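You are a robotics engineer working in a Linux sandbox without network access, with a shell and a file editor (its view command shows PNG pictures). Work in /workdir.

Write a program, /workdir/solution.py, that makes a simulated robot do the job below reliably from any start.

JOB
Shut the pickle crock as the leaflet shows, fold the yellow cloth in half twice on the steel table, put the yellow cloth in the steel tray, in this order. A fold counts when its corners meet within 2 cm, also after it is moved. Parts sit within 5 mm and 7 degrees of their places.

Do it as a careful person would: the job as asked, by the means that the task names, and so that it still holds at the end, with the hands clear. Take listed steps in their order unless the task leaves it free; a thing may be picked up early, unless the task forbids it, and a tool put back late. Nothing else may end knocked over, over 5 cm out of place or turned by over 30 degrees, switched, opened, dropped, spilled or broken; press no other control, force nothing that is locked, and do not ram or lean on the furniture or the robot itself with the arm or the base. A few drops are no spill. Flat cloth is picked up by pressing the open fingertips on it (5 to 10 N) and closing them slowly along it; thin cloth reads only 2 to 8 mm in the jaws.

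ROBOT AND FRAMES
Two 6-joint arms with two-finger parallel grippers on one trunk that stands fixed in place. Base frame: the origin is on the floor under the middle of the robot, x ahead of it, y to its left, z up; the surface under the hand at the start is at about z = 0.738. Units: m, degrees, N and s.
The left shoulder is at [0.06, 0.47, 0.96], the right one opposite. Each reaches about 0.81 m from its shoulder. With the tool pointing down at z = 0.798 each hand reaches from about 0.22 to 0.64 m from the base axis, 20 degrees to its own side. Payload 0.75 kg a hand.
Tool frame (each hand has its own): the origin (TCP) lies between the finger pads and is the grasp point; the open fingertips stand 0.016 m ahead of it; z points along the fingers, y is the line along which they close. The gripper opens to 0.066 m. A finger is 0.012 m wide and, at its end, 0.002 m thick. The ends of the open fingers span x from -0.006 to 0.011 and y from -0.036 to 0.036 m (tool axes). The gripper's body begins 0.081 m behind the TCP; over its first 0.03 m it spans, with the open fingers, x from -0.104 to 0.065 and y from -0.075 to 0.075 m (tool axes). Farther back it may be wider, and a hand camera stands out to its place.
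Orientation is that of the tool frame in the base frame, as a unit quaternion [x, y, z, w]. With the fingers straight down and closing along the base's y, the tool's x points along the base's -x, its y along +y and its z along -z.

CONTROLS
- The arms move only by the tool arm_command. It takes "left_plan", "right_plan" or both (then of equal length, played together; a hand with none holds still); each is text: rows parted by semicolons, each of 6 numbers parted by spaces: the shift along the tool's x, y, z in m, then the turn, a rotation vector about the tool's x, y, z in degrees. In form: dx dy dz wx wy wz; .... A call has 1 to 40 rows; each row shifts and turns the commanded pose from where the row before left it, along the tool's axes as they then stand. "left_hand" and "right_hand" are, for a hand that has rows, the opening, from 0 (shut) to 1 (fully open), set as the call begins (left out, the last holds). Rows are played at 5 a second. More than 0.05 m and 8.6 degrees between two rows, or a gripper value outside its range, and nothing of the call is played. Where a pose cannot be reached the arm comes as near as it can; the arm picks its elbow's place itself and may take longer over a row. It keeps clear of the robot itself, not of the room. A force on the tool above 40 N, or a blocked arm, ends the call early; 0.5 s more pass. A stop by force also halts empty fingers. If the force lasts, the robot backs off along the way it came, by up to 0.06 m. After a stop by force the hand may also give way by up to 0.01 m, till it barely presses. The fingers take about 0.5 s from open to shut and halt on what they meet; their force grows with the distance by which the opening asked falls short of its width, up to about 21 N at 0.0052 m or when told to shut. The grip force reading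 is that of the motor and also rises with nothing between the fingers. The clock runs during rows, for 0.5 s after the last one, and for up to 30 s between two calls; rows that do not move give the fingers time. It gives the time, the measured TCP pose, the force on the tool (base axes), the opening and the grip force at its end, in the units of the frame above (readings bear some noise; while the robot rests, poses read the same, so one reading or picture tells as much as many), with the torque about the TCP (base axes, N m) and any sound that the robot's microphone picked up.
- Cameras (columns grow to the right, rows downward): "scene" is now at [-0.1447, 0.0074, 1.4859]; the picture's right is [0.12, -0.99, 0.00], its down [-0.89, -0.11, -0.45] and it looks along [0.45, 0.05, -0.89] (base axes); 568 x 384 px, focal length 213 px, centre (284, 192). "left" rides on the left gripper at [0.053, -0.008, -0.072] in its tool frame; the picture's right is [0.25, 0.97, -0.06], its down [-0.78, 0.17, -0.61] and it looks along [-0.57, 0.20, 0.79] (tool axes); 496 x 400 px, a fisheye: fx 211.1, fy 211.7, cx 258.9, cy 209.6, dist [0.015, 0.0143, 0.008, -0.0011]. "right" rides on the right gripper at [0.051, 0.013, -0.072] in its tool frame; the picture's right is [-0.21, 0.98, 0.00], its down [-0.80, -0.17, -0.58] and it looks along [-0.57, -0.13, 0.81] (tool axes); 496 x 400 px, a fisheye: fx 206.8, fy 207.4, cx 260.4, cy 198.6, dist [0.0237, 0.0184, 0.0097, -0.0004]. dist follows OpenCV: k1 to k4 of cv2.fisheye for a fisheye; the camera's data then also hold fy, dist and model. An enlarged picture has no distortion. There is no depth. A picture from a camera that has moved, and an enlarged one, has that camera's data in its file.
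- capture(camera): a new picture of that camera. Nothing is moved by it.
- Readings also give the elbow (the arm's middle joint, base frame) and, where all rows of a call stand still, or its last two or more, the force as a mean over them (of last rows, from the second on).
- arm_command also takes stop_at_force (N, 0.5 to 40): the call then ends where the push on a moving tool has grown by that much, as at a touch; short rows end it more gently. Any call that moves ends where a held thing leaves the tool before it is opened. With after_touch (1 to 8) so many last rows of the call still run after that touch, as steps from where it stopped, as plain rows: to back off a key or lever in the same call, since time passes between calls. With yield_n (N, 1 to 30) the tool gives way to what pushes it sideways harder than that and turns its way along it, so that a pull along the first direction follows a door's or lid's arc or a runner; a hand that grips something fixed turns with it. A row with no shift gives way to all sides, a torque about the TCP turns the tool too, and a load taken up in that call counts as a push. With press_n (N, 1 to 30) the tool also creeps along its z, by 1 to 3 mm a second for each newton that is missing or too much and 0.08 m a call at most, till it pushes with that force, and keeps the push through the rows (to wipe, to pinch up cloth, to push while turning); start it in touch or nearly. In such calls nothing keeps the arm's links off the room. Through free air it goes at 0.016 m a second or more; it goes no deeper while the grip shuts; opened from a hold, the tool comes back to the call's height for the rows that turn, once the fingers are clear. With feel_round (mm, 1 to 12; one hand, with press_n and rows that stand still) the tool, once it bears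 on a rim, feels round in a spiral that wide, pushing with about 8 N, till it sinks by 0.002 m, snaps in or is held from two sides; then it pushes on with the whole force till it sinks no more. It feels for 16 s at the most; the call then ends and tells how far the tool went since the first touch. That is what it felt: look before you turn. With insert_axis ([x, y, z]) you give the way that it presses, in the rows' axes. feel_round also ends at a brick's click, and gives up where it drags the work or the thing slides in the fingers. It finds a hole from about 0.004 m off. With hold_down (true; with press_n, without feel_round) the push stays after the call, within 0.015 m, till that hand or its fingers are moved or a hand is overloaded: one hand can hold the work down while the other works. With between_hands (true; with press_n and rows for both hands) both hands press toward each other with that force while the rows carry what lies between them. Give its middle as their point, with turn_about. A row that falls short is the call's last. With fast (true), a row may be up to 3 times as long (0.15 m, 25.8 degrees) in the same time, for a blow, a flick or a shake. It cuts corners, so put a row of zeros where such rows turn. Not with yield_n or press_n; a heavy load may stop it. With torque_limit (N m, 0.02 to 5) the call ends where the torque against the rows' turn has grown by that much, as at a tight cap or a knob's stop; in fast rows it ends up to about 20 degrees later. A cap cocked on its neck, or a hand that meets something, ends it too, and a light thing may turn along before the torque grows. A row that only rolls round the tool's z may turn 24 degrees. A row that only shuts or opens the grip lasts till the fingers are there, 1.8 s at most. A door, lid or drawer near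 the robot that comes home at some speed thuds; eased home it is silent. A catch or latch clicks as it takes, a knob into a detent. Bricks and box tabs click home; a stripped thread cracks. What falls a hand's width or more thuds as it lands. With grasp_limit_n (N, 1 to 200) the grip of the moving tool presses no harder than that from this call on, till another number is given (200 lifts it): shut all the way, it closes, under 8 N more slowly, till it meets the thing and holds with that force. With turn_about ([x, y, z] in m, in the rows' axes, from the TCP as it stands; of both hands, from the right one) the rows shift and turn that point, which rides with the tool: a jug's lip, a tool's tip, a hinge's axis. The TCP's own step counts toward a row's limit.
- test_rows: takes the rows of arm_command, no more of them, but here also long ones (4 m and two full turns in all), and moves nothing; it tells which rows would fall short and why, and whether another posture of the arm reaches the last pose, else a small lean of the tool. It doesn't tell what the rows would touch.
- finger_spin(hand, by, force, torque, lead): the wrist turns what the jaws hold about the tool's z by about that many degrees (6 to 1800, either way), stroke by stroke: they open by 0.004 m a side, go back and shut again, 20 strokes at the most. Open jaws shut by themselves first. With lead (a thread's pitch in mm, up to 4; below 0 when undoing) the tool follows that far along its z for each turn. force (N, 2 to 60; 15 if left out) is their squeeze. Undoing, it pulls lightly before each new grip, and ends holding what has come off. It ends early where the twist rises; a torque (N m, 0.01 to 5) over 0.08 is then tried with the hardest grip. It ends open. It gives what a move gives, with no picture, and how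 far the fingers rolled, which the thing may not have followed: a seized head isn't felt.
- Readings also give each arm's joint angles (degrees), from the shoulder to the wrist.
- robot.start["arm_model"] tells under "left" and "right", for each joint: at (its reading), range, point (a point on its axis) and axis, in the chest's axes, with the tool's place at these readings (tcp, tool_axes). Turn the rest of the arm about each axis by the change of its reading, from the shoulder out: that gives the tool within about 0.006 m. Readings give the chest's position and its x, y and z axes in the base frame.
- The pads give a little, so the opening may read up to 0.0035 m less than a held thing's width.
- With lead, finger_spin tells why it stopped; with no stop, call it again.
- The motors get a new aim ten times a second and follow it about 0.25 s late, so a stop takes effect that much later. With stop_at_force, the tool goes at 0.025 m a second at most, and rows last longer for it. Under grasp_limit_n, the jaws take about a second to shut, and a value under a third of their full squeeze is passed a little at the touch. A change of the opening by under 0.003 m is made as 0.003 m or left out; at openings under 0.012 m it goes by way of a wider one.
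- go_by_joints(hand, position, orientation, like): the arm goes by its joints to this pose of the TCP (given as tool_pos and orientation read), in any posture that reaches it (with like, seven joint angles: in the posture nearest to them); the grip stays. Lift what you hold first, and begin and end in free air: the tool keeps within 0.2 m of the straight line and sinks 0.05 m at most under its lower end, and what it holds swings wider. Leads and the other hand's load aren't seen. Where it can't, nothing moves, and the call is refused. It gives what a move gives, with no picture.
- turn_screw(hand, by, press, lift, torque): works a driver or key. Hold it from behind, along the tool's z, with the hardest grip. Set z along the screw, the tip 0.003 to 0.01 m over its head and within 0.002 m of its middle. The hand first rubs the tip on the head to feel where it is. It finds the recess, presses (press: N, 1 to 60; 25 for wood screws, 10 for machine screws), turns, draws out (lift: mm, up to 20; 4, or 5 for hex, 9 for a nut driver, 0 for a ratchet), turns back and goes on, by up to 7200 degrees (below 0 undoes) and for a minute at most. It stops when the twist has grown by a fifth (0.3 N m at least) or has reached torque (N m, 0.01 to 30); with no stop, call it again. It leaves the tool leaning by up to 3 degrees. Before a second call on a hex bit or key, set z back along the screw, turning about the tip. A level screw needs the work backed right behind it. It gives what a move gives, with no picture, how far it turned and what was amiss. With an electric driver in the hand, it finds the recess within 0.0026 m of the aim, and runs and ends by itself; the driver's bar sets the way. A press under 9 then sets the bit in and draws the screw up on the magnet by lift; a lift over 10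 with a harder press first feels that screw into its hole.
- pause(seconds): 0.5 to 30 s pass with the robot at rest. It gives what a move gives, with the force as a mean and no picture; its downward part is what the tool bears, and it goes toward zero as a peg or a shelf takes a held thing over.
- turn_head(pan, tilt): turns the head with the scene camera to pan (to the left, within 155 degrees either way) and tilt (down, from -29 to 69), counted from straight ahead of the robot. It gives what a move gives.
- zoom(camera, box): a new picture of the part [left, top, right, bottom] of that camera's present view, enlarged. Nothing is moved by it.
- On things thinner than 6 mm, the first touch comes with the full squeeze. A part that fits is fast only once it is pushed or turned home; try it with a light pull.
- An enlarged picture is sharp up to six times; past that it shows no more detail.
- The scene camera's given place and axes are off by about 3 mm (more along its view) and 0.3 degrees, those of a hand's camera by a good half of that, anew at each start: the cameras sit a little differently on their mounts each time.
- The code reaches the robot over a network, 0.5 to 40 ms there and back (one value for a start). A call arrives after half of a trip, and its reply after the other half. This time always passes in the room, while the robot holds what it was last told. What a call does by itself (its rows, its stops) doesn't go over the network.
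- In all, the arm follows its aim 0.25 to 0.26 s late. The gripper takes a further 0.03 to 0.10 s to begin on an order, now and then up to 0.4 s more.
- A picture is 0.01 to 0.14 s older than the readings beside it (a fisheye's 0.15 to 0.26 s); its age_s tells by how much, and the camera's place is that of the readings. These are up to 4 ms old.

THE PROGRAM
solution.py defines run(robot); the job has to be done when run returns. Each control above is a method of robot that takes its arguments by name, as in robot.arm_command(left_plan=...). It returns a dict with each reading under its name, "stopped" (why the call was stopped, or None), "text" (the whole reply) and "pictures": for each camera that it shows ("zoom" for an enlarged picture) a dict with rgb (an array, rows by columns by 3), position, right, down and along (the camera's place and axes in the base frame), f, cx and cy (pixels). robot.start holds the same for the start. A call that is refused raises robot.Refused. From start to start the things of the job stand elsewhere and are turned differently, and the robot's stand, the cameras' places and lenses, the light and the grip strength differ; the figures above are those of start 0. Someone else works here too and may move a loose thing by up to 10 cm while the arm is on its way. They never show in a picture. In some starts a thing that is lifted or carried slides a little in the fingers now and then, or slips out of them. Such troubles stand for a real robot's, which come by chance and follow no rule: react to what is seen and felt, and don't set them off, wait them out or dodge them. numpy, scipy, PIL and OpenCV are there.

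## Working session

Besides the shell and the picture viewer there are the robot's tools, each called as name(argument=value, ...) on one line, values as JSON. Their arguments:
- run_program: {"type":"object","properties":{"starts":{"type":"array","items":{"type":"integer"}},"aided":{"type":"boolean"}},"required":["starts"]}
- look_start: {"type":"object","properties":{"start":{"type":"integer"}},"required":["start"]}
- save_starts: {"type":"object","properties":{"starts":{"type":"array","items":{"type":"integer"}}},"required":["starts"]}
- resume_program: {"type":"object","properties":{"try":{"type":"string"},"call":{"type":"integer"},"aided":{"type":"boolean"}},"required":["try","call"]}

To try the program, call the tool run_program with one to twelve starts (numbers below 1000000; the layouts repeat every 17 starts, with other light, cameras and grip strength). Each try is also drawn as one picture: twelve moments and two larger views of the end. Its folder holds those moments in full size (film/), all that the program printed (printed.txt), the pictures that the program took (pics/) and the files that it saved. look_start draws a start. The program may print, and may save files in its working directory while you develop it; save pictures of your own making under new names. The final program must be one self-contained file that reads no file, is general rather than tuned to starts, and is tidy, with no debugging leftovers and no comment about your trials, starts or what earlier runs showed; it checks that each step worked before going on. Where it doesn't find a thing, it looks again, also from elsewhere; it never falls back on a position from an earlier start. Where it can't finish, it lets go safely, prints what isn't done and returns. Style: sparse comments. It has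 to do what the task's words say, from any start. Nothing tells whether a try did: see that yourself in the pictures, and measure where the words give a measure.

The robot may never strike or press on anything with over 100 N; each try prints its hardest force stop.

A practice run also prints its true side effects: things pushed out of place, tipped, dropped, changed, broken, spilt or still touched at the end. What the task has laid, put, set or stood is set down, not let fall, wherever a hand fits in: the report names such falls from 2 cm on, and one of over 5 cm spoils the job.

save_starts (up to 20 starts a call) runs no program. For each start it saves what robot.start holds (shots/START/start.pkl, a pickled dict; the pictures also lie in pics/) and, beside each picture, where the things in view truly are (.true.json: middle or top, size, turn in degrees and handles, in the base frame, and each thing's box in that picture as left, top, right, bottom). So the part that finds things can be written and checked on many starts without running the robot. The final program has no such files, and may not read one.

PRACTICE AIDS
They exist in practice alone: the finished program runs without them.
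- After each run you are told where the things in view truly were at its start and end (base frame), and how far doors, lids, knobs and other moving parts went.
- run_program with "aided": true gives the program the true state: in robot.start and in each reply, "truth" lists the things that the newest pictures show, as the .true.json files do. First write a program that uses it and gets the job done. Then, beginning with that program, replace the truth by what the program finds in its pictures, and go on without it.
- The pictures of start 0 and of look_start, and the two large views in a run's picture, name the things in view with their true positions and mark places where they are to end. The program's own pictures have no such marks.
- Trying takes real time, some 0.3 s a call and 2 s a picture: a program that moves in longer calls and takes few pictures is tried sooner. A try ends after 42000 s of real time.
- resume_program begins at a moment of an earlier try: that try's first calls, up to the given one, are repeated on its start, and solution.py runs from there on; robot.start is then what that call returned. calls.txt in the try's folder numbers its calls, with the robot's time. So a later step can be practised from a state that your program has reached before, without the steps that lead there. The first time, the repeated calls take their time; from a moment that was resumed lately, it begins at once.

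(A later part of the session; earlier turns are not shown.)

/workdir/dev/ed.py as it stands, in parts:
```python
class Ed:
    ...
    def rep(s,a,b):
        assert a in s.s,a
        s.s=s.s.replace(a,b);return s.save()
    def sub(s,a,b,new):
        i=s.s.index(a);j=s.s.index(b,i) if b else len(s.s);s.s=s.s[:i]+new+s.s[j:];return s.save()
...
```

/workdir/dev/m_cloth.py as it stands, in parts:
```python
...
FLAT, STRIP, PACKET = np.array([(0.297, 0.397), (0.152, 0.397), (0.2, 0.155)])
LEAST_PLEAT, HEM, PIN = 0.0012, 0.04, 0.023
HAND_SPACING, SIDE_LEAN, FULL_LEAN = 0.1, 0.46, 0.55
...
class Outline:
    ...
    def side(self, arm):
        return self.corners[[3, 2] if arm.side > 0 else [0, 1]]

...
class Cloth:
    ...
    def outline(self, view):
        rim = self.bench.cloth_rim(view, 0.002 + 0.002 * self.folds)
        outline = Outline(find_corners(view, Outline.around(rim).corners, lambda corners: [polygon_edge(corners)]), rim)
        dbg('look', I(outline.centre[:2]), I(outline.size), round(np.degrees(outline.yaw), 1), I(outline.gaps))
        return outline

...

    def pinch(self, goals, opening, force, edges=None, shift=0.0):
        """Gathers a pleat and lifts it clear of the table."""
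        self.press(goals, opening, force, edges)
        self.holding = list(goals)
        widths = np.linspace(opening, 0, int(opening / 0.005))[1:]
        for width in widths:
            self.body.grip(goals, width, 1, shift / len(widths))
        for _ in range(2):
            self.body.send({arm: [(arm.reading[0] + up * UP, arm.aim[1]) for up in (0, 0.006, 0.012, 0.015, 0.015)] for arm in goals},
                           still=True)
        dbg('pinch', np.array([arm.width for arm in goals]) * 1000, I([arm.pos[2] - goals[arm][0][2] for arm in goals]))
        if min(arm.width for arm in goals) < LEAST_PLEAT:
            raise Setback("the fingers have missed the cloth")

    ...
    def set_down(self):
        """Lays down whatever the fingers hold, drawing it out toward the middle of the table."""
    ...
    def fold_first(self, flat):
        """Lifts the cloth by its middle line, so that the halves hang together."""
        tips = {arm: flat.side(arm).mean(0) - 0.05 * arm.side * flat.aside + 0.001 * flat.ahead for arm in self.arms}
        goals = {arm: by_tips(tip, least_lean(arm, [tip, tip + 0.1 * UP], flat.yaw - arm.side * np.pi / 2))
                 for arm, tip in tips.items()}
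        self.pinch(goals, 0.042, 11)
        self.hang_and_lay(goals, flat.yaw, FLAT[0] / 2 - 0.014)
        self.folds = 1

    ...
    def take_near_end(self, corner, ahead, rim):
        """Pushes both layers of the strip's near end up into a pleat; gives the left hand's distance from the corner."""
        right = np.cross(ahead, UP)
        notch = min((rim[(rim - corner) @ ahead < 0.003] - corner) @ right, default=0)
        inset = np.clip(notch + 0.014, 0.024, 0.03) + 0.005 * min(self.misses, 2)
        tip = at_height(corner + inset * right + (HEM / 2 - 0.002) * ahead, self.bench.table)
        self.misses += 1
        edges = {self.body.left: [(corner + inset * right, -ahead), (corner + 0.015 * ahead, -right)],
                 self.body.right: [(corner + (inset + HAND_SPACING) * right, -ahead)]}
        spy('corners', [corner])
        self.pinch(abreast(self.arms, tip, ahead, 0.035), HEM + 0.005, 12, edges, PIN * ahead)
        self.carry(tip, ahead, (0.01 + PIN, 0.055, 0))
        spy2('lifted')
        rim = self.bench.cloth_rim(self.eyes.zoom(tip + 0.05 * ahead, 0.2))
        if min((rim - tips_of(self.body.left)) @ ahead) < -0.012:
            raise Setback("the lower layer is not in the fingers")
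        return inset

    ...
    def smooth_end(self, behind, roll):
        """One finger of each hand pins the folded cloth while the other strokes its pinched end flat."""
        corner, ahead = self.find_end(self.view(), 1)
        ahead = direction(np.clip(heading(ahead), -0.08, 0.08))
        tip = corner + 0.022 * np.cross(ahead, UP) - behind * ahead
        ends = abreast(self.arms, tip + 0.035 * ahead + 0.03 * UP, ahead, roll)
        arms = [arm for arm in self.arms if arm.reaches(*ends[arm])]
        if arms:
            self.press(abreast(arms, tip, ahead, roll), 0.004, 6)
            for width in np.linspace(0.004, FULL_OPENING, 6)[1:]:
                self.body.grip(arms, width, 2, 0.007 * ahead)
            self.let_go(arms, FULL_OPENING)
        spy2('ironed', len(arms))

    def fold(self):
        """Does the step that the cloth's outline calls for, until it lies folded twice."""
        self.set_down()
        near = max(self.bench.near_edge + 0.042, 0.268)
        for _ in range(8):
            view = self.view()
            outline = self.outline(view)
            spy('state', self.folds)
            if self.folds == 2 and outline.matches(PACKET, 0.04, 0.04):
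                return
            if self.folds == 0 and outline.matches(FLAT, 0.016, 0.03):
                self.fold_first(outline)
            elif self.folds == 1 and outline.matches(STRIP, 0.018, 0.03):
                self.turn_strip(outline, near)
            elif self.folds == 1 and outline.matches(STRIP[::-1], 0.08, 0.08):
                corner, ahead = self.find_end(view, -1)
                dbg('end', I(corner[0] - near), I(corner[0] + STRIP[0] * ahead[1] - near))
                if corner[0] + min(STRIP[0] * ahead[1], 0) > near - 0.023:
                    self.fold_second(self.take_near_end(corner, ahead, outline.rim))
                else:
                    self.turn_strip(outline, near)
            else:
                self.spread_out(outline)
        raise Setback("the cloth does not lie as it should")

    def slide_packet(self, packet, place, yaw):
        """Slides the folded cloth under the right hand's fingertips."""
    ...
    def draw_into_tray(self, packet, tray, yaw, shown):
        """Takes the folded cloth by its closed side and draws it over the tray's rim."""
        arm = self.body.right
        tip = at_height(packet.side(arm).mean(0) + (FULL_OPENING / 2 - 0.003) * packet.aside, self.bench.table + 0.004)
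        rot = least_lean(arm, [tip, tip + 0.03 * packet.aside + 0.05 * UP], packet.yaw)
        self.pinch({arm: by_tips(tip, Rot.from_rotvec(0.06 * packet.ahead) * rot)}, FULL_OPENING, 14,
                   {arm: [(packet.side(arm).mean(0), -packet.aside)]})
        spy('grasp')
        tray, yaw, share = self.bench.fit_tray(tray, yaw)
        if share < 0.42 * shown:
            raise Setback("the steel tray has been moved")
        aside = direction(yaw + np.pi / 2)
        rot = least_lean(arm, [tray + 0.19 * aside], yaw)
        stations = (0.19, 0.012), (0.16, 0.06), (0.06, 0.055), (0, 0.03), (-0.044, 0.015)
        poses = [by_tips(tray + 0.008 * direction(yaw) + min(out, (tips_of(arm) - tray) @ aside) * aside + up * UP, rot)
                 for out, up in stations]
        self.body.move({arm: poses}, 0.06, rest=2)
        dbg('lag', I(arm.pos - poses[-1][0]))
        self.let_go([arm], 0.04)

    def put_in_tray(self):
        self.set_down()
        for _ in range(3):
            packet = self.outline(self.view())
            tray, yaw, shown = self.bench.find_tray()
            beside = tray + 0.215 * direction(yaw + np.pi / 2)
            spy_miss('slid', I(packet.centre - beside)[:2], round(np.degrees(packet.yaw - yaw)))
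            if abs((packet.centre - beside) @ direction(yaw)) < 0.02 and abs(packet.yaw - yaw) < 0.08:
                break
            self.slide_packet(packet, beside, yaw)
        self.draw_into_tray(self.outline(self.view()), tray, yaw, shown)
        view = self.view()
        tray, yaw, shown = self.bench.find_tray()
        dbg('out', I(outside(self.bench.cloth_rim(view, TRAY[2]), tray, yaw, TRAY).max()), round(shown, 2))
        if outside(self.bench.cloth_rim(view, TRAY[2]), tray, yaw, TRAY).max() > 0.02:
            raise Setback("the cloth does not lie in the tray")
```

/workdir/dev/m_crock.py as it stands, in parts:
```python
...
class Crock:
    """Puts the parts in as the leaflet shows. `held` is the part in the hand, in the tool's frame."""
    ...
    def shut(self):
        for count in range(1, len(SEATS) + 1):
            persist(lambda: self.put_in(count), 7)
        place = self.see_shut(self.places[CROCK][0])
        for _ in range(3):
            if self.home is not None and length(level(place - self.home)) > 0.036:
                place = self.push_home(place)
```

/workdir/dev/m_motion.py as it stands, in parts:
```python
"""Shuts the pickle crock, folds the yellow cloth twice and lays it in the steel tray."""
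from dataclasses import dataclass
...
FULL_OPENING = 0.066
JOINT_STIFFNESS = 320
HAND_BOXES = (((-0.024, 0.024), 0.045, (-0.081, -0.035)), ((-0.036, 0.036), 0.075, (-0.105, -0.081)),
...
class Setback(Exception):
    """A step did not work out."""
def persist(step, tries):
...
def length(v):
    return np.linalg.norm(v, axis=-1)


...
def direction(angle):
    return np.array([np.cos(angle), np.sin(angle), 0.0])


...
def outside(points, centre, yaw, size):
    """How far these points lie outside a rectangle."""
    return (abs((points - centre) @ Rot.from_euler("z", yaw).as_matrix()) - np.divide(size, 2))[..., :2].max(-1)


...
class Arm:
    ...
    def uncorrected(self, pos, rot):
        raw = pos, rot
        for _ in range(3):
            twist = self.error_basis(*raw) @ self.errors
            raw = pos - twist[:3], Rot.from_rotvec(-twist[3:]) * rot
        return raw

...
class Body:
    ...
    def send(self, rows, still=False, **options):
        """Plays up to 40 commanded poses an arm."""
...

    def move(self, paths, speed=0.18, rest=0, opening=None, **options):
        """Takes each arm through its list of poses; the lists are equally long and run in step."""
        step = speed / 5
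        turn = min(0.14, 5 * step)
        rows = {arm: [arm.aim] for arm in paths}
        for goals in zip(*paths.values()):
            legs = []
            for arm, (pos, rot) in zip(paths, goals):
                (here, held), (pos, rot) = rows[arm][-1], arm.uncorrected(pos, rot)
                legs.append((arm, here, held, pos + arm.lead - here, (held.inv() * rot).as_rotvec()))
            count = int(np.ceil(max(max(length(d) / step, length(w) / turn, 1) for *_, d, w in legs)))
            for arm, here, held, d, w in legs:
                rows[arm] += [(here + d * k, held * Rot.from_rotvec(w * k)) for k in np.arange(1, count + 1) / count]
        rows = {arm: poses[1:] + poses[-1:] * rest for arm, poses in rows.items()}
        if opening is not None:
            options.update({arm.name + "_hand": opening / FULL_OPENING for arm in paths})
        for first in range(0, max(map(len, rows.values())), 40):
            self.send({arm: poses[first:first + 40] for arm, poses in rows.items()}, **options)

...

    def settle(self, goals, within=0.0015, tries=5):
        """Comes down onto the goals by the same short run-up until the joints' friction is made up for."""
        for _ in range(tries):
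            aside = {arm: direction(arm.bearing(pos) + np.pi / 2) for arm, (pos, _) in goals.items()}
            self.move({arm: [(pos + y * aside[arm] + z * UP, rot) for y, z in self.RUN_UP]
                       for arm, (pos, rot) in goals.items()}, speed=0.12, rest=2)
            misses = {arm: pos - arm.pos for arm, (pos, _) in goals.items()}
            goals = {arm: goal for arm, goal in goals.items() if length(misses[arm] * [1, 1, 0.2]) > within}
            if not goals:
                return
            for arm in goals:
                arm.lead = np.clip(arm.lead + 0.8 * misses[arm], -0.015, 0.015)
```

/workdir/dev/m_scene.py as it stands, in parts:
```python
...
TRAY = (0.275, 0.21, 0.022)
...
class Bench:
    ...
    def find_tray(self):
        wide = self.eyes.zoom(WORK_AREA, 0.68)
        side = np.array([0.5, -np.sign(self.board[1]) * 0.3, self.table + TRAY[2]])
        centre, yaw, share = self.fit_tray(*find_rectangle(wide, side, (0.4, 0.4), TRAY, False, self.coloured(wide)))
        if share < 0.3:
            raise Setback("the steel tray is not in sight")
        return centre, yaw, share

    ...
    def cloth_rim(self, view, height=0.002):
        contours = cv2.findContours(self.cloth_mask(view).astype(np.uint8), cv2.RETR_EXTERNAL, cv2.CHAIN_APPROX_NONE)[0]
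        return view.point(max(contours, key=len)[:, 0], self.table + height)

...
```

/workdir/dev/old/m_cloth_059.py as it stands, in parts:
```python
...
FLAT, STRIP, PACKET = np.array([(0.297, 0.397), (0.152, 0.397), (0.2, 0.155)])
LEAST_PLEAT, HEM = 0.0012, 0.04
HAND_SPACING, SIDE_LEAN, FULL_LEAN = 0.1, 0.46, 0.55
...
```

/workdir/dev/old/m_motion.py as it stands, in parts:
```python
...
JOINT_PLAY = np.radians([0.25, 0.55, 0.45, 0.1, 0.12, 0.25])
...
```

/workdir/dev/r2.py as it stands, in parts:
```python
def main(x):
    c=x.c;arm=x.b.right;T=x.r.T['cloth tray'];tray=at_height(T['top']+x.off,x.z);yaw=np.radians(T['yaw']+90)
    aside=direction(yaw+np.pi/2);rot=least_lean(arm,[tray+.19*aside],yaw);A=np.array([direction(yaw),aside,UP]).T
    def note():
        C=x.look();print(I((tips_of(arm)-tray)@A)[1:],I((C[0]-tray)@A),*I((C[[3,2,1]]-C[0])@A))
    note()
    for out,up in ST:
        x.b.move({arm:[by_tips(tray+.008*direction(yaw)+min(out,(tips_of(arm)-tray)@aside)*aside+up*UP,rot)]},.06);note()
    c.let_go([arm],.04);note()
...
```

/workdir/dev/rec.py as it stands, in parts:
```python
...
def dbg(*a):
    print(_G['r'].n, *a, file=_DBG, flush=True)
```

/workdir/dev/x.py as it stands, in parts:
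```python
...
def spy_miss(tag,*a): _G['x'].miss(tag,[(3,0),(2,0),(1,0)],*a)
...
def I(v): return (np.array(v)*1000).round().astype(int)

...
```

View /workdir/v/a.png

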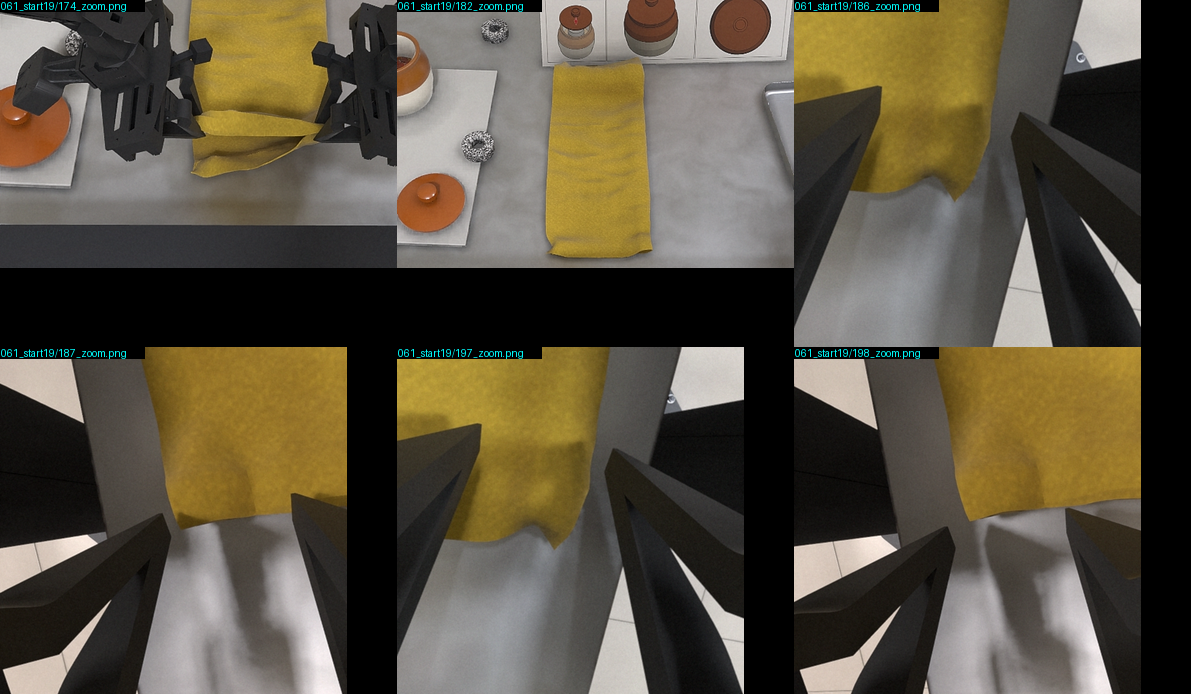

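```bash
cd /workdir/dev; cp m_cloth.py old/m_cloth_061.py; cp m_motion.py old/m_motion_061.py; cat ed.py; grep -n "body.shift\|body.grip\|body.send\|\.drag(" m_crock.py m_scene.py; python - <<'E'
from ed import Ed
e=Ed('m_motion.py')
e.sub('    def move(self, paths','    def settle(','''    def play(self, paths, speed=0.18, rest=0, opening=None, **options):
        """Takes each arm's aim through its list of poses; the lists are equally long and run in step."""
        step = speed / 5
        turn = min(0.14, 5 * step)
        rows = {arm: [arm.aim] for arm in paths}
        for goals in zip(*paths.values()):
            legs = []
            for arm, (pos, rot) in zip(paths, goals):
                here, held = rows[arm][-1]
                legs.append((arm, here, held, pos - here, (held.inv() * rot).as_rotvec()))
            count = int(np.ceil(max(max(length(d) / step, length(w) / turn, 1) for *_, d, w in legs)))
            for arm, here, held, d, w in legs:
                rows[arm] += [(here + d * k, held * Rot.from_rotvec(w * k)) for k in np.arange(1, count + 1) / count]
        rows = {arm: poses[1:] + poses[-1:] * rest for arm, poses in rows.items()}
        if opening is not None:
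            options.update({arm.name + "_hand": opening / FULL_OPENING for arm in paths})
        for first in range(0, max(map(len, rows.values())), 40):
            self.send({arm: poses[first:first + 40] for arm, poses in rows.items()}, **options)

    def move(self, paths, speed=0.18, rest=0, **options):
        self.play({arm: [(pos + arm.lead, rot) for pos, rot in (arm.uncorrected(*pose) for pose in poses)]
                   for arm, poses in paths.items()}, speed, rest, **options)

    def drag(self, paths):
        """Moves on with the present lead over the true pose, and so with the present push."""
        self.play({arm: [(pos + arm.aim[0] - arm.reading[0], arm.aim[1] * arm.reading[1].inv() * rot)
                         for pos, rot in (arm.uncorrected(*pose) for pose in poses)] for arm, poses in paths.items()}, 0.05, 2)

    def shift(self, offsets, speed=0.05, rest=0):
        self.play({arm: [(arm.aim[0] + offset, arm.aim[1])] for arm, offset in offsets.items()}, speed, rest)

    def grip(self, arms, opening, rows=3):
        self.play({arm: [arm.aim] for arm in arms}, rest=rows - 1, opening=opening, still=True)

    def stroke(self, arms, openings, shifts, rest=0):
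        """Works the jaws step by step under the present push, while the hands shift along."""
        aims = {arm: arm.aim for arm in arms}
        for opening, shift in zip(openings, shifts):
            self.play({arm: [(pos + shift, rot)] for arm, (pos, rot) in aims.items()}, rest=rest, opening=opening, still=True)

''')
e=Ed('m_cloth.py')
e.rep('LEAST_PLEAT, HEM, PIN = 0.0012, 0.04, 0.023','LEAST_PLEAT, HEM = 0.0012, 0.04')
e.rep('''edges=None, shift=0.0):
        """Gathers a pleat and lifts it clear of the table."""''','''edges=None, toward=(0, 0, 0)):
        """Gathers a pleat, `toward` a finger that stays put if that is given, and lifts it clear of the table."""''')
e.rep('''        widths = np.linspace(opening, 0, int(opening / 0.005))[1:]
        for width in widths:
            self.body.grip(goals, width, 1, shift / len(widths))
''','''        widths = np.linspace(opening, 0, int(opening / 0.005))
        self.body.stroke(goals, widths, np.outer(JOINT_PLAY + 0.45 * (opening - widths), toward))
''')
e.rep('''flat.aside + 0.001 * flat.ahead for arm in self.arms}''','''flat.aside + (0.003 + 0.001 * arm.side) * flat.ahead
                for arm in self.arms}''')
e.rep('0.024, 0.03) + 0.005 * min(self.misses, 2)','0.024, 0.03) + 0.004 * (self.misses % 2)')
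e.rep('(HEM / 2 - 0.002) * ahead, self.bench.table)','(HEM / 2 - 0.001) * ahead, self.bench.table)')
e.rep('HEM + 0.005, 12, edges, PIN * ahead)','HEM + 0.009, 12, edges, ahead)')
e.rep('(0.01 + PIN, 0.055, 0)','(0.033, 0.055, 0)')
e.rep('''            for width in np.linspace(0.004, FULL_OPENING, 6)[1:]:
                self.body.grip(arms, width, 2, 0.007 * ahead)
''','''            self.body.stroke(arms, np.linspace(0.016, FULL_OPENING, 5), np.outer(np.linspace(0.007, 0.035, 5), ahead), 1)
''')
e.rep('near = max(self.bench.near_edge + 0.042, 0.268)\n        for','near = max(self.bench.near_edge + 0.042, 0.276)\n        for')
e.rep('''                   {arm: [(packet.side(arm).mean(0), -packet.aside)]})''','''                   {arm: [(packet.side(arm).mean(0), -packet.aside)]}, packet.aside * PINNED[0])''')
e.sub('    def put_in_tray(self):',None,'''    def put_in_tray(self):
        self.set_down()
        for turn in range(5):
            view = self.view()
            tray, yaw, shown = self.bench.find_tray()
            beyond = outside(self.bench.cloth_rim(view, TRAY[2]), tray, yaw, TRAY)
            dbg('out', I(beyond.max()), round(shown, 2))
            if beyond.max() < 0.02:
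                return
            packet, beside = self.outline(view), tray + 0.215 * direction(yaw + np.pi / 2)
            astray = abs((packet.centre - beside) @ direction(yaw)) > 0.02 or abs(packet.yaw - yaw) > 0.08
            if astray and turn < 2 and beyond.min() > 0:
                self.slide_packet(packet, beside, yaw)
            else:
                spy_miss('slid', I(packet.centre - beside)[:2], round(np.degrees(packet.yaw - yaw)))
                self.draw_into_tray(packet, tray, yaw, shown)
        raise Setback("the cloth does not lie in the tray")
''')
Ed('m_motion.py').rep('JOINT_STIFFNESS = 320','JOINT_STIFFNESS, JOINT_PLAY = 320, 0.005')
E
cat > t35.py <<'E'
PINNED=[0]
def main(x):
    c=x.c;PINNED[0]=1
    if x.sid%17==16: Crock(x.B).shut();dbg('CROCK')
    persist(c.fold,4);spy_miss('FOLD2')
    t=x.r.T['cloth tray']['top'];c.put_in_tray();T=x.r.T
    spy_miss('TRAY',I(np.subtract(T['yellow cloth']['centre'],T['cloth tray']['top']))[:2],I(length(np.subtract(t,T['cloth tray']['top']))))
E
./mk t35.py; tail -22 m_cloth.py | head -8
```

```text
class Ed:
    def __init__(s,f): s.f=f;s.s=open(f).read()
    def rep(s,a,b):
        assert a in s.s,a
        s.s=s.s.replace(a,b);return s.save()
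    def sub(s,a,b,new):
        i=s.s.index(a);j=s.s.index(b,i) if b else len(s.s);s.s=s.s[:i]+new+s.s[j:];return s.save()
    def save(s): open(s.f,'w').write(s.s);return s
m_crock.py:113:        self.body.shift({arm: min(pos[2] - arm.pos[2], 0) * UP}, rest=1)
m_crock.py:115:        self.body.grip([arm], shape.grip_width + 0.008, 2)
m_crock.py:116:        self.body.grip([arm], 0, 4)
m_crock.py:157:            self.body.shift({arm: step}, 0.02, rest=2)
m_crock.py:163:        self.body.grip([arm], opening, 4)
m_crock.py:198:        self.body.grip([arm], 0, 4)
                 for out, up in stations]
        self.body.move({arm: poses}, 0.06, rest=2)
        dbg('lag', I(arm.pos - poses[-1][0]))
        self.let_go([arm], 0.04)

    def put_in_tray(self):
        self.set_down()
        for turn in range(5):
```

```bash
cd /workdir/dev; sed -i 's/JOINT_PLAY + 0.45 \* (opening - widths)/JOINT_PLAY + (opening - widths) \/ 2/' m_cloth.py; ./mk t35.py
```

```text
(no output)
```

run_program(starts=[35,36,37,38,39,40,41,42,43,44,45,46], aided=true)

```text
start 35: the program ran to its end; ended at 415 s after 276 calls; force stops 0; side effects: none; picture: runs/071_start35/film.png
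truly, at the start (base frame, m): wooden disc middle [0.422, 0.33, 0.776], turned -90.0 degrees; stone ring middle [0.445, 0.195, 0.764], turned -114.0 degrees; stone ring middle [0.554, 0.188, 0.764], turned -104.0 degrees; crock lid middle [0.342, 0.228, 0.776], turned -90.0 degrees; yellow cloth middle [0.468, -0.052, 0.749], its own corners [[0.306, 0.135, 0.748], [0.509, -0.113, 0.749], [0.602, -0.261, 0.748], [0.603, 0.138, 0.749]], 84% lying open; steel table top [0.6, -0.061, 0.747], turned -90.0 degrees; cloth tray top [0.442, -0.417, 0.751], turned -91.0 degrees; crock work board middle [0.446, 0.275, 0.751], turned -90.0 degrees; pickle crock middle [0.549, 0.316, 0.805], turned -90.0 degrees
truly, at the end (base frame, m): wooden disc middle [0.422, 0.33, 0.776], turned -90.0 degrees; stone ring middle [0.445, 0.195, 0.764], turned -114.0 degrees; stone ring middle [0.554, 0.188, 0.764], turned -104.0 degrees; crock lid middle [0.342, 0.228, 0.776], turned -90.0 degrees; yellow cloth middle [0.449, -0.413, 0.76], its own corners [[0.557, -0.378, 0.752], [0.552, -0.373, 0.752], [0.557, -0.367, 0.759], [0.543, -0.374, 0.753]], 25% lying open; steel table top [0.6, -0.061, 0.747], turned -90.0 degrees; cloth tray top [0.442, -0.417, 0.751], turned -91.0 degrees; steel tray middle [0.442, -0.417, 0.758], turned -91.0 degrees; pickle crock middle [0.549, 0.316, 0.805], turned -90.0 degrees; crock work board middle [0.446, 0.275, 0.751], turned -90.0 degrees
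Trying again: the fingers have missed the cloth

start 36: the program ran to its end; ended at 442 s after 303 calls; force stops 0; side effects: none; picture: runs/071_start36/film.png
truly, at the start (base frame, m): wooden disc middle [0.351, 0.365, 0.764], turned -114.0 degrees; stone ring middle [0.422, 0.167, 0.752], turned -15.0 degrees; stone ring middle [0.685, 0.168, 0.744], turned 126.0 degrees; crock lid middle [0.323, 0.223, 0.764], turned -92.0 degrees; yellow cloth middle [0.417, -0.063, 0.739], its own corners [[0.287, 0.134, 0.737], [0.271, -0.264, 0.74], [0.393, -0.135, 0.738], [0.582, 0.124, 0.737]], 87% lying open; steel table top [0.57, -0.075, 0.736], turned -92.0 degrees; cloth tray top [0.421, -0.4, 0.74], turned -85.0 degrees; pickle crock middle [0.533, 0.304, 0.793], turned -92.0 degrees; crock work board middle [0.429, 0.266, 0.74], turned -92.0 degrees; steel tray middle [0.421, -0.4, 0.747], turned -85.0 degrees; pickle crock leaflet middle [0.706, -0.128, 0.869], turned -88.0 degrees
truly, at the end (base frame, m): wooden disc middle [0.351, 0.365, 0.764], turned -114.0 degrees; stone ring middle [0.422, 0.167, 0.752], turned -15.0 degrees; stone ring middle [0.685, 0.168, 0.744], turned 126.0 degrees; crock lid middle [0.323, 0.223, 0.764], turned -92.0 degrees; yellow cloth middle [0.433, -0.405, 0.746], its own corners [[0.504, -0.325, 0.742], [0.514, -0.323, 0.756], [0.5, -0.328, 0.748], [0.513, -0.324, 0.742]], 24% lying open; steel table top [0.57, -0.075, 0.736], turned -92.0 degrees; cloth tray top [0.421, -0.4, 0.74], turned -85.0 degrees; steel tray middle [0.421, -0.4, 0.747], turned -85.0 degrees; pickle crock middle [0.533, 0.304, 0.793], turned -92.0 degrees; crock work board middle [0.429, 0.266, 0.74], turned -92.0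 degrees
truly, parts that move: light switch rocker turns from -7 (shut) to 7 (open) degrees: 7 at the start, 7 to 7 on the way, 7 at the end
Trying again: the lower layer is not in the fingers

start 37: the program ran to its end; ended at 310 s after 219 calls; force stops 0; side effects: none; picture: runs/071_start37/film.png
truly, at the start (base frame, m): wooden disc middle [0.399, 0.475, 0.763], turned 176.0 degrees; stone ring middle [0.506, 0.306, 0.751], turned -91.0 degrees; stone ring middle [0.57, 0.29, 0.751], turned -165.0 degrees; crock lid middle [0.355, 0.323, 0.763], turned -85.0 degrees; yellow cloth middle [0.515, 0.042, 0.735], its own corners [[0.351, 0.224, 0.735], [0.387, -0.171, 0.739], [0.683, -0.141, 0.735], [0.644, 0.254, 0.736]], 100% lying open; steel table top [0.637, 0.058, 0.735], turned -85.0 degrees; cloth tray top [0.548, -0.275, 0.739], turned -81.0 degrees; pickle crock middle [0.553, 0.429, 0.792], turned -85.0 degrees; crock work board middle [0.454, 0.379, 0.739], turned -85.0 degrees; steel tray middle [0.548, -0.275, 0.746], turned -81.0 degrees
truly, at the end (base frame, m): wooden disc middle [0.399, 0.475, 0.763], turned 176.0 degrees; stone ring middle [0.506, 0.306, 0.751], turned -91.0 degrees; stone ring middle [0.57, 0.29, 0.751], turned -165.0 degrees; crock lid middle [0.355, 0.323, 0.763], turned -85.0 degrees; yellow cloth middle [0.543, -0.268, 0.744], its own corners [[0.617, -0.177, 0.741], [0.618, -0.178, 0.75], [0.609, -0.192, 0.754], [0.62, -0.177, 0.739]], 25% lying open; steel table top [0.637, 0.058, 0.735], turned -85.0 degrees; cloth tray top [0.548, -0.275, 0.739], turned -81.0 degrees; pickle crock middle [0.553, 0.429, 0.792], turned -85.0 degrees; crock work board middle [0.454, 0.379, 0.739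], turned -85.0 degrees

start 38: the program ran to its end; ended at 333 s after 231 calls; force stops 0; side effects: none; picture: runs/071_start38/film.png
truly, at the start (base frame, m): wooden disc middle [0.449, 0.383, 0.765], turned -85.0 degrees; stone ring middle [0.465, 0.249, 0.753], turned 122.0 degrees; stone ring middle [0.652, 0.248, 0.751], turned 105.0 degrees; crock lid middle [0.379, 0.274, 0.765], turned -85.0 degrees; yellow cloth middle [0.555, -0.011, 0.737], its own corners [[0.394, 0.175, 0.737], [0.422, -0.221, 0.741], [0.719, -0.196, 0.737], [0.687, 0.2, 0.737]], 100% lying open; steel table top [0.664, 0.012, 0.736], turned -85.0 degrees; cloth tray top [0.581, -0.352, 0.74], turned -100.0 degrees; crock work board middle [0.478, 0.33, 0.74], turned -85.0 degrees; pickle crock middle [0.576, 0.382, 0.794], turned -85.0 degrees
truly, at the end (base frame, m): wooden disc middle [0.449, 0.383, 0.765], turned -85.0 degrees; stone ring middle [0.465, 0.249, 0.753], turned 122.0 degrees; stone ring middle [0.652, 0.248, 0.751], turned 105.0 degrees; crock lid middle [0.379, 0.274, 0.765], turned -85.0 degrees; yellow cloth middle [0.572, -0.354, 0.747], its own corners [[0.671, -0.296, 0.743], [0.681, -0.3, 0.745], [0.674, -0.309, 0.755], [0.672, -0.297, 0.741]], 25% lying open; steel table top [0.664, 0.012, 0.736], turned -85.0 degrees; cloth tray top [0.581, -0.352, 0.74], turned -100.0 degrees; pickle crock middle [0.576, 0.382, 0.794], turned -85.0 degrees; crock work board middle [0.478, 0.33, 0.74], turned -85.0 degrees; steel tray middle [0.581, -0.352, 0.747], turned -100.0 degrees

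start 39: the program ran to its end; ended at 300 s after 214 calls; force stops 0; side effects: none; picture: runs/071_start39/film.png
truly, at the start (base frame, m): wooden disc middle [0.353, 0.369, 0.775], turned -75.0 degrees; stone ring middle [0.469, 0.216, 0.763], turned -86.0 degrees; stone ring middle [0.568, 0.213, 0.763], turned -21.0 degrees; crock lid middle [0.326, 0.231, 0.775], turned -86.0 degrees; yellow cloth middle [0.465, -0.062, 0.747], its own corners [[0.312, 0.13, 0.747], [0.324, -0.267, 0.751], [0.622, -0.254, 0.747], [0.606, 0.143, 0.748]], 100% lying open; steel table top [0.605, -0.038, 0.746], turned -86.0 degrees; cloth tray top [0.459, -0.4, 0.75], turned -92.0 degrees; crock work board middle [0.426, 0.285, 0.75], turned -86.0 degrees; pickle crock leaflet middle [0.733, -0.114, 0.879], turned -83.0 degrees; pickle crock middle [0.526, 0.334, 0.804], turned -86.0 degrees; steel tray middle [0.459, -0.4, 0.757], turned -92.0 degrees
truly, at the end (base frame, m): wooden disc middle [0.353, 0.369, 0.775], turned -75.0 degrees; stone ring middle [0.469, 0.216, 0.763], turned -86.0 degrees; stone ring middle [0.568, 0.213, 0.763], turned -21.0 degrees; crock lid middle [0.326, 0.231, 0.775], turned -86.0 degrees; yellow cloth middle [0.451, -0.401, 0.758], its own corners [[0.526, -0.32, 0.753], [0.548, -0.321, 0.76], [0.536, -0.336, 0.761], [0.527, -0.32, 0.751]], 25% lying open; steel table top [0.605, -0.038, 0.746], turned -86.0 degrees; cloth tray top [0.459, -0.4, 0.75], turned -92.0 degrees; steel tray middle [0.459, -0.4, 0.757], turned -92.0 degrees; pickle crock middle [0.526, 0.334, 0.804], turned -86.0 degrees; crock work board middle [0.426, 0.285, 0.75], turned -86.0 degrees

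start 40: the program ran to its end; ended at 338 s after 233 calls; force stops 0; side effects: none; picture: runs/071_start40/film.png
truly, at the start (base frame, m): wooden disc middle [0.354, 0.387, 0.771], turned -78.0 degrees; stone ring middle [0.524, 0.215, 0.76], turned -93.0 degrees; stone ring middle [0.597, 0.224, 0.76], turned -164.0 degrees; crock lid middle [0.369, 0.231, 0.772], turned -84.0 degrees; yellow cloth middle [0.543, -0.055, 0.744], its own corners [[0.38, 0.129, 0.744], [0.412, -0.267, 0.748], [0.709, -0.239, 0.744], [0.676, 0.15, 0.744]], 100% lying open; steel table top [0.655, -0.031, 0.743], turned -84.0 degrees; cloth tray top [0.577, -0.367, 0.747], turned -89.0 degrees; crock work board middle [0.468, 0.287, 0.747], turned -84.0 degrees; pickle crock middle [0.566, 0.339, 0.801], turned -84.0 degrees
truly, at the end (base frame, m): wooden disc middle [0.354, 0.387, 0.771], turned -78.0 degrees; stone ring middle [0.524, 0.215, 0.76], turned -93.0 degrees; stone ring middle [0.597, 0.224, 0.76], turned -164.0 degrees; crock lid middle [0.369, 0.231, 0.772], turned -84.0 degrees; yellow cloth middle [0.57, -0.376, 0.754], its own corners [[0.661, -0.3, 0.75], [0.658, -0.298, 0.757], [0.655, -0.308, 0.762], [0.66, -0.301, 0.748]], 25% lying open; steel table top [0.655, -0.031, 0.743], turned -84.0 degrees; cloth tray top [0.577, -0.367, 0.747], turned -89.0 degrees; pickle crock middle [0.566, 0.339, 0.801], turned -84.0 degrees; crock work board middle [0.468, 0.287, 0.747], turned -84.0 degrees; steel tray middle [0.577, -0.367, 0.754], turned -89.0 degrees

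start 41: the program ran to its end; ended at 310 s after 218 calls; force stops 0; side effects: none; picture: runs/071_start41/film.png
truly, at the start (base frame, m): wooden disc middle [0.34, 0.374, 0.763], turned -16.0 degrees; stone ring middle [0.484, 0.213, 0.751], turned -84.0 degrees; stone ring middle [0.572, 0.192, 0.751], turned -179.0 degrees; crock lid middle [0.357, 0.229, 0.763], turned -85.0 degrees; yellow cloth middle [0.496, -0.047, 0.736], its own corners [[0.332, 0.136, 0.736], [0.366, -0.259, 0.739], [0.663, -0.231, 0.736], [0.626, 0.165, 0.736]], 100% lying open; steel table top [0.641, -0.035, 0.735], turned -85.0 degrees; cloth tray top [0.502, -0.391, 0.739], turned -77.0 degrees; pickle crock middle [0.555, 0.336, 0.792], turned -85.0 degrees; crock work board middle [0.456, 0.285, 0.739], turned -85.0 degrees
truly, at the end (base frame, m): wooden disc middle [0.34, 0.374, 0.763], turned -16.0 degrees; stone ring middle [0.484, 0.213, 0.751], turned -84.0 degrees; stone ring middle [0.572, 0.192, 0.751], turned -179.0 degrees; crock lid middle [0.357, 0.229, 0.763], turned -85.0 degrees; yellow cloth middle [0.497, -0.395, 0.745], its own corners [[0.57, -0.306, 0.742], [0.572, -0.303, 0.747], [0.564, -0.312, 0.753], [0.569, -0.307, 0.74]], 24% lying open; steel table top [0.641, -0.035, 0.735], turned -85.0 degrees; cloth tray top [0.502, -0.391, 0.739], turned -77.0 degrees; steel tray middle [0.502, -0.391, 0.746], turned -77.0 degrees; pickle crock middle [0.555, 0.336, 0.792], turned -85.0 degrees; crock work board middle [0.456, 0.285, 0.739], turned -85.0 degrees

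start 42: the program ran to its end; ended at 384 s after 271 calls; force stops 0; side effects: none; picture: runs/071_start42/film.png
truly, at the start (base frame, m): wooden disc middle [0.459, 0.389, 0.765], turned -90.0 degrees; stone ring middle [0.471, 0.257, 0.752], turned 86.0 degrees; stone ring middle [0.642, 0.259, 0.752], turned 176.0 degrees; crock lid middle [0.379, 0.287, 0.764], turned -90.0 degrees; yellow cloth middle [0.495, -0.011, 0.737], its own corners [[0.352, 0.189, 0.737], [0.342, -0.207, 0.74], [0.64, -0.211, 0.737], [0.647, 0.186, 0.737]], 100% lying open; steel table top [0.638, -0.001, 0.736], turned -90.0 degrees; cloth tray top [0.502, -0.33, 0.74], turned -88.0 degrees; crock work board middle [0.483, 0.334, 0.74], turned -90.0 degrees; pickle crock middle [0.586, 0.376, 0.793], turned -90.0 degrees
truly, at the end (base frame, m): wooden disc middle [0.459, 0.389, 0.765], turned -90.0 degrees; stone ring middle [0.471, 0.257, 0.752], turned 86.0 degrees; stone ring middle [0.642, 0.259, 0.752], turned 176.0 degrees; crock lid middle [0.379, 0.287, 0.764], turned -90.0 degrees; yellow cloth middle [0.514, -0.341, 0.745], its own corners [[0.606, -0.274, 0.742], [0.608, -0.273, 0.744], [0.598, -0.285, 0.748], [0.607, -0.276, 0.741]], 22% lying open; steel table top [0.638, -0.001, 0.736], turned -90.0 degrees; cloth tray top [0.502, -0.33, 0.74], turned -88.0 degrees; crock work board middle [0.483, 0.334, 0.74], turned -90.0 degrees; pickle crock middle [0.586, 0.376, 0.793], turned -90.0 degrees; steel tray middle [0.502, -0.33, 0.747], turned -88.0 degrees
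Trying again: the lower layer is not in the fingers

start 43: the program ran to its end; ended at 308 s after 219 calls; force stops 0; side effects: none; picture: runs/071_start43/film.png
truly, at the start (base frame, m): wooden disc middle [0.426, 0.297, 0.767], turned -110.0 degrees; stone ring middle [0.441, 0.129, 0.755], turned -9.0 degrees; stone ring middle [0.627, 0.124, 0.751], turned 57.0 degrees; crock lid middle [0.338, 0.17, 0.767], turned -95.0 degrees; yellow cloth middle [0.425, -0.126, 0.739], its own corners [[0.296, 0.083, 0.739], [0.258, -0.312, 0.743], [0.555, -0.337, 0.739], [0.59, 0.059, 0.74]], 100% lying open; steel table top [0.569, -0.141, 0.738], turned -95.0 degrees; cloth tray top [0.423, -0.456, 0.742], turned -94.0 degrees; crock work board middle [0.446, 0.207, 0.742], turned -95.0 degrees; pickle crock middle [0.552, 0.239, 0.796], turned -95.0 degrees; steel tray middle [0.423, -0.456, 0.749], turned -94.0 degrees
truly, at the end (base frame, m): wooden disc middle [0.426, 0.297, 0.767], turned -110.0 degrees; stone ring middle [0.441, 0.129, 0.755], turned -9.0 degrees; stone ring middle [0.627, 0.124, 0.751], turned 57.0 degrees; crock lid middle [0.338, 0.17, 0.767], turned -95.0 degrees; yellow cloth middle [0.423, -0.465, 0.747], its own corners [[0.52, -0.413, 0.745], [0.532, -0.416, 0.749], [0.527, -0.426, 0.752], [0.52, -0.409, 0.743]], 25% lying open; steel table top [0.569, -0.141, 0.738], turned -95.0 degrees; cloth tray top [0.423, -0.456, 0.742], turned -94.0 degrees; steel tray middle [0.423, -0.456, 0.749], turned -94.0 degrees

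start 44: the program ran to its end; ended at 319 s after 218 calls; force stops 0; side effects: none; picture: runs/071_start44/film.png
truly, at the start (base frame, m): wooden disc middle [0.352, 0.491, 0.768], turned -148.0 degrees; stone ring middle [0.457, 0.341, 0.756], turned -83.0 degrees; stone ring middle [0.591, 0.335, 0.755], turned -127.0 degrees; crock lid middle [0.313, 0.35, 0.768], turned -83.0 degrees; yellow cloth middle [0.447, 0.067, 0.74], its own corners [[0.281, 0.248, 0.74], [0.319, -0.146, 0.744], [0.615, -0.114, 0.74], [0.574, 0.281, 0.741]], 100% lying open; steel table top [0.603, 0.094, 0.74], turned -83.0 degrees; cloth tray top [0.457, -0.294, 0.743], turned -89.0 degrees; crock work board middle [0.411, 0.408, 0.743], turned -83.0 degrees; pickle crock middle [0.508, 0.462, 0.797], turned -83.0 degrees; steel tray middle [0.457, -0.294, 0.75], turned -89.0 degrees
truly, at the end (base frame, m): wooden disc middle [0.352, 0.491, 0.768], turned -148.0 degrees; stone ring middle [0.457, 0.341, 0.756], turned -83.0 degrees; stone ring middle [0.591, 0.335, 0.755], turned -127.0 degrees; crock lid middle [0.313, 0.35, 0.768], turned -83.0 degrees; yellow cloth middle [0.466, -0.283, 0.749], its own corners [[0.565, -0.214, 0.746], [0.558, -0.215, 0.753], [0.544, -0.218, 0.75], [0.569, -0.22, 0.744]], 24% lying open; steel table top [0.603, 0.094, 0.74], turned -83.0 degrees; cloth tray top [0.457, -0.294, 0.743], turned -89.0 degrees; pickle crock middle [0.508, 0.462, 0.797], turned -83.0 degrees; crock work board middle [0.411, 0.408, 0.743], turned -83.0 degrees; steel tray middle [0.457, -0.294, 0.75], turned -89.0 degrees

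start 45: the program ran to its end; ended at 400 s after 278 calls; force stops 0; side effects: none; picture: runs/071_start45/film.png
truly, at the start (base frame, m): wooden disc middle [0.419, 0.402, 0.776], turned -52.0 degrees; stone ring middle [0.464, 0.201, 0.764], turned -52.0 degrees; stone ring middle [0.698, 0.21, 0.756], turned 47.0 degrees; crock lid middle [0.37, 0.258, 0.776], turned -94.0 degrees; yellow cloth middle [0.448, -0.043, 0.749], its own corners [[0.315, 0.163, 0.749], [0.285, -0.232, 0.752], [0.582, -0.251, 0.749], [0.609, 0.146, 0.749]], 100% lying open; steel table top [0.607, -0.048, 0.748], turned -94.0 degrees; cloth tray top [0.466, -0.378, 0.752], turned -105.0 degrees; crock work board middle [0.477, 0.297, 0.752], turned -94.0 degrees
truly, at the end (base frame, m): wooden disc middle [0.419, 0.402, 0.776], turned -52.0 degrees; stone ring middle [0.464, 0.201, 0.764], turned -52.0 degrees; stone ring middle [0.698, 0.21, 0.756], turned 47.0 degrees; crock lid middle [0.37, 0.258, 0.776], turned -94.0 degrees; yellow cloth middle [0.467, -0.374, 0.758], its own corners [[0.571, -0.322, 0.754], [0.574, -0.324, 0.764], [0.559, -0.334, 0.764], [0.573, -0.325, 0.753]], 24% lying open; steel table top [0.607, -0.048, 0.748], turned -94.0 degrees; cloth tray top [0.466, -0.378, 0.752], turned -105.0 degrees; steel tray middle [0.466, -0.378, 0.759], turned -105.0 degrees; crock work board middle [0.477, 0.297, 0.752], turned -94.0 degrees; pickle crock middle [0.583, 0.332, 0.805], turned -94.0 degrees
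Trying again: the lower layer is not in the fingers

start 46: the program ran to its end; ended at 498 s after 354 calls; force stops 0; side effects: none; picture: runs/071_start46/film.png
truly, at the start (base frame, m): wooden disc middle [0.475, 0.447, 0.778], turned -96.0 degrees; stone ring middle [0.501, 0.3, 0.766], turned -44.0 degrees; stone ring middle [0.732, 0.301, 0.758], turned 173.0 degrees; crock lid middle [0.385, 0.355, 0.778], turned -96.0 degrees; yellow cloth middle [0.446, 0.055, 0.75], its own corners [[0.313, 0.261, 0.75], [0.285, -0.135, 0.754], [0.582, -0.153, 0.75], [0.607, 0.244, 0.751]], 100% lying open; steel table top [0.61, 0.04, 0.75], turned -96.0 degrees; cloth tray top [0.449, -0.284, 0.754], turned -106.0 degrees; steel tray middle [0.449, -0.284, 0.761], turned -106.0 degrees; crock work board middle [0.493, 0.39, 0.754], turned -96.0 degrees; pickle crock middle [0.6, 0.421, 0.807], turned -96.0 degrees
truly, at the end (base frame, m): wooden disc middle [0.475, 0.447, 0.778], turned -96.0 degrees; stone ring middle [0.501, 0.3, 0.766], turned -44.0 degrees; stone ring middle [0.732, 0.301, 0.758], turned 173.0 degrees; crock lid middle [0.385, 0.355, 0.778], turned -96.0 degrees; yellow cloth middle [0.476, -0.22, 0.765], its own corners [[0.574, -0.078, 0.75], [0.532, -0.277, 0.755], [0.542, -0.287, 0.757], [0.562, -0.06, 0.752]], 25% lying open; steel table top [0.61, 0.04, 0.75], turned -96.0 degrees; cloth tray top [0.453, -0.245, 0.755], turned -103.0 degrees; steel tray middle [0.453, -0.245, 0.762], turned -103.0 degrees; crock work board middle [0.493, 0.39, 0.754], turned -96.0 degrees; pickle crock middle [0.6, 0.421, 0.807], turned -96.0 degrees
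```

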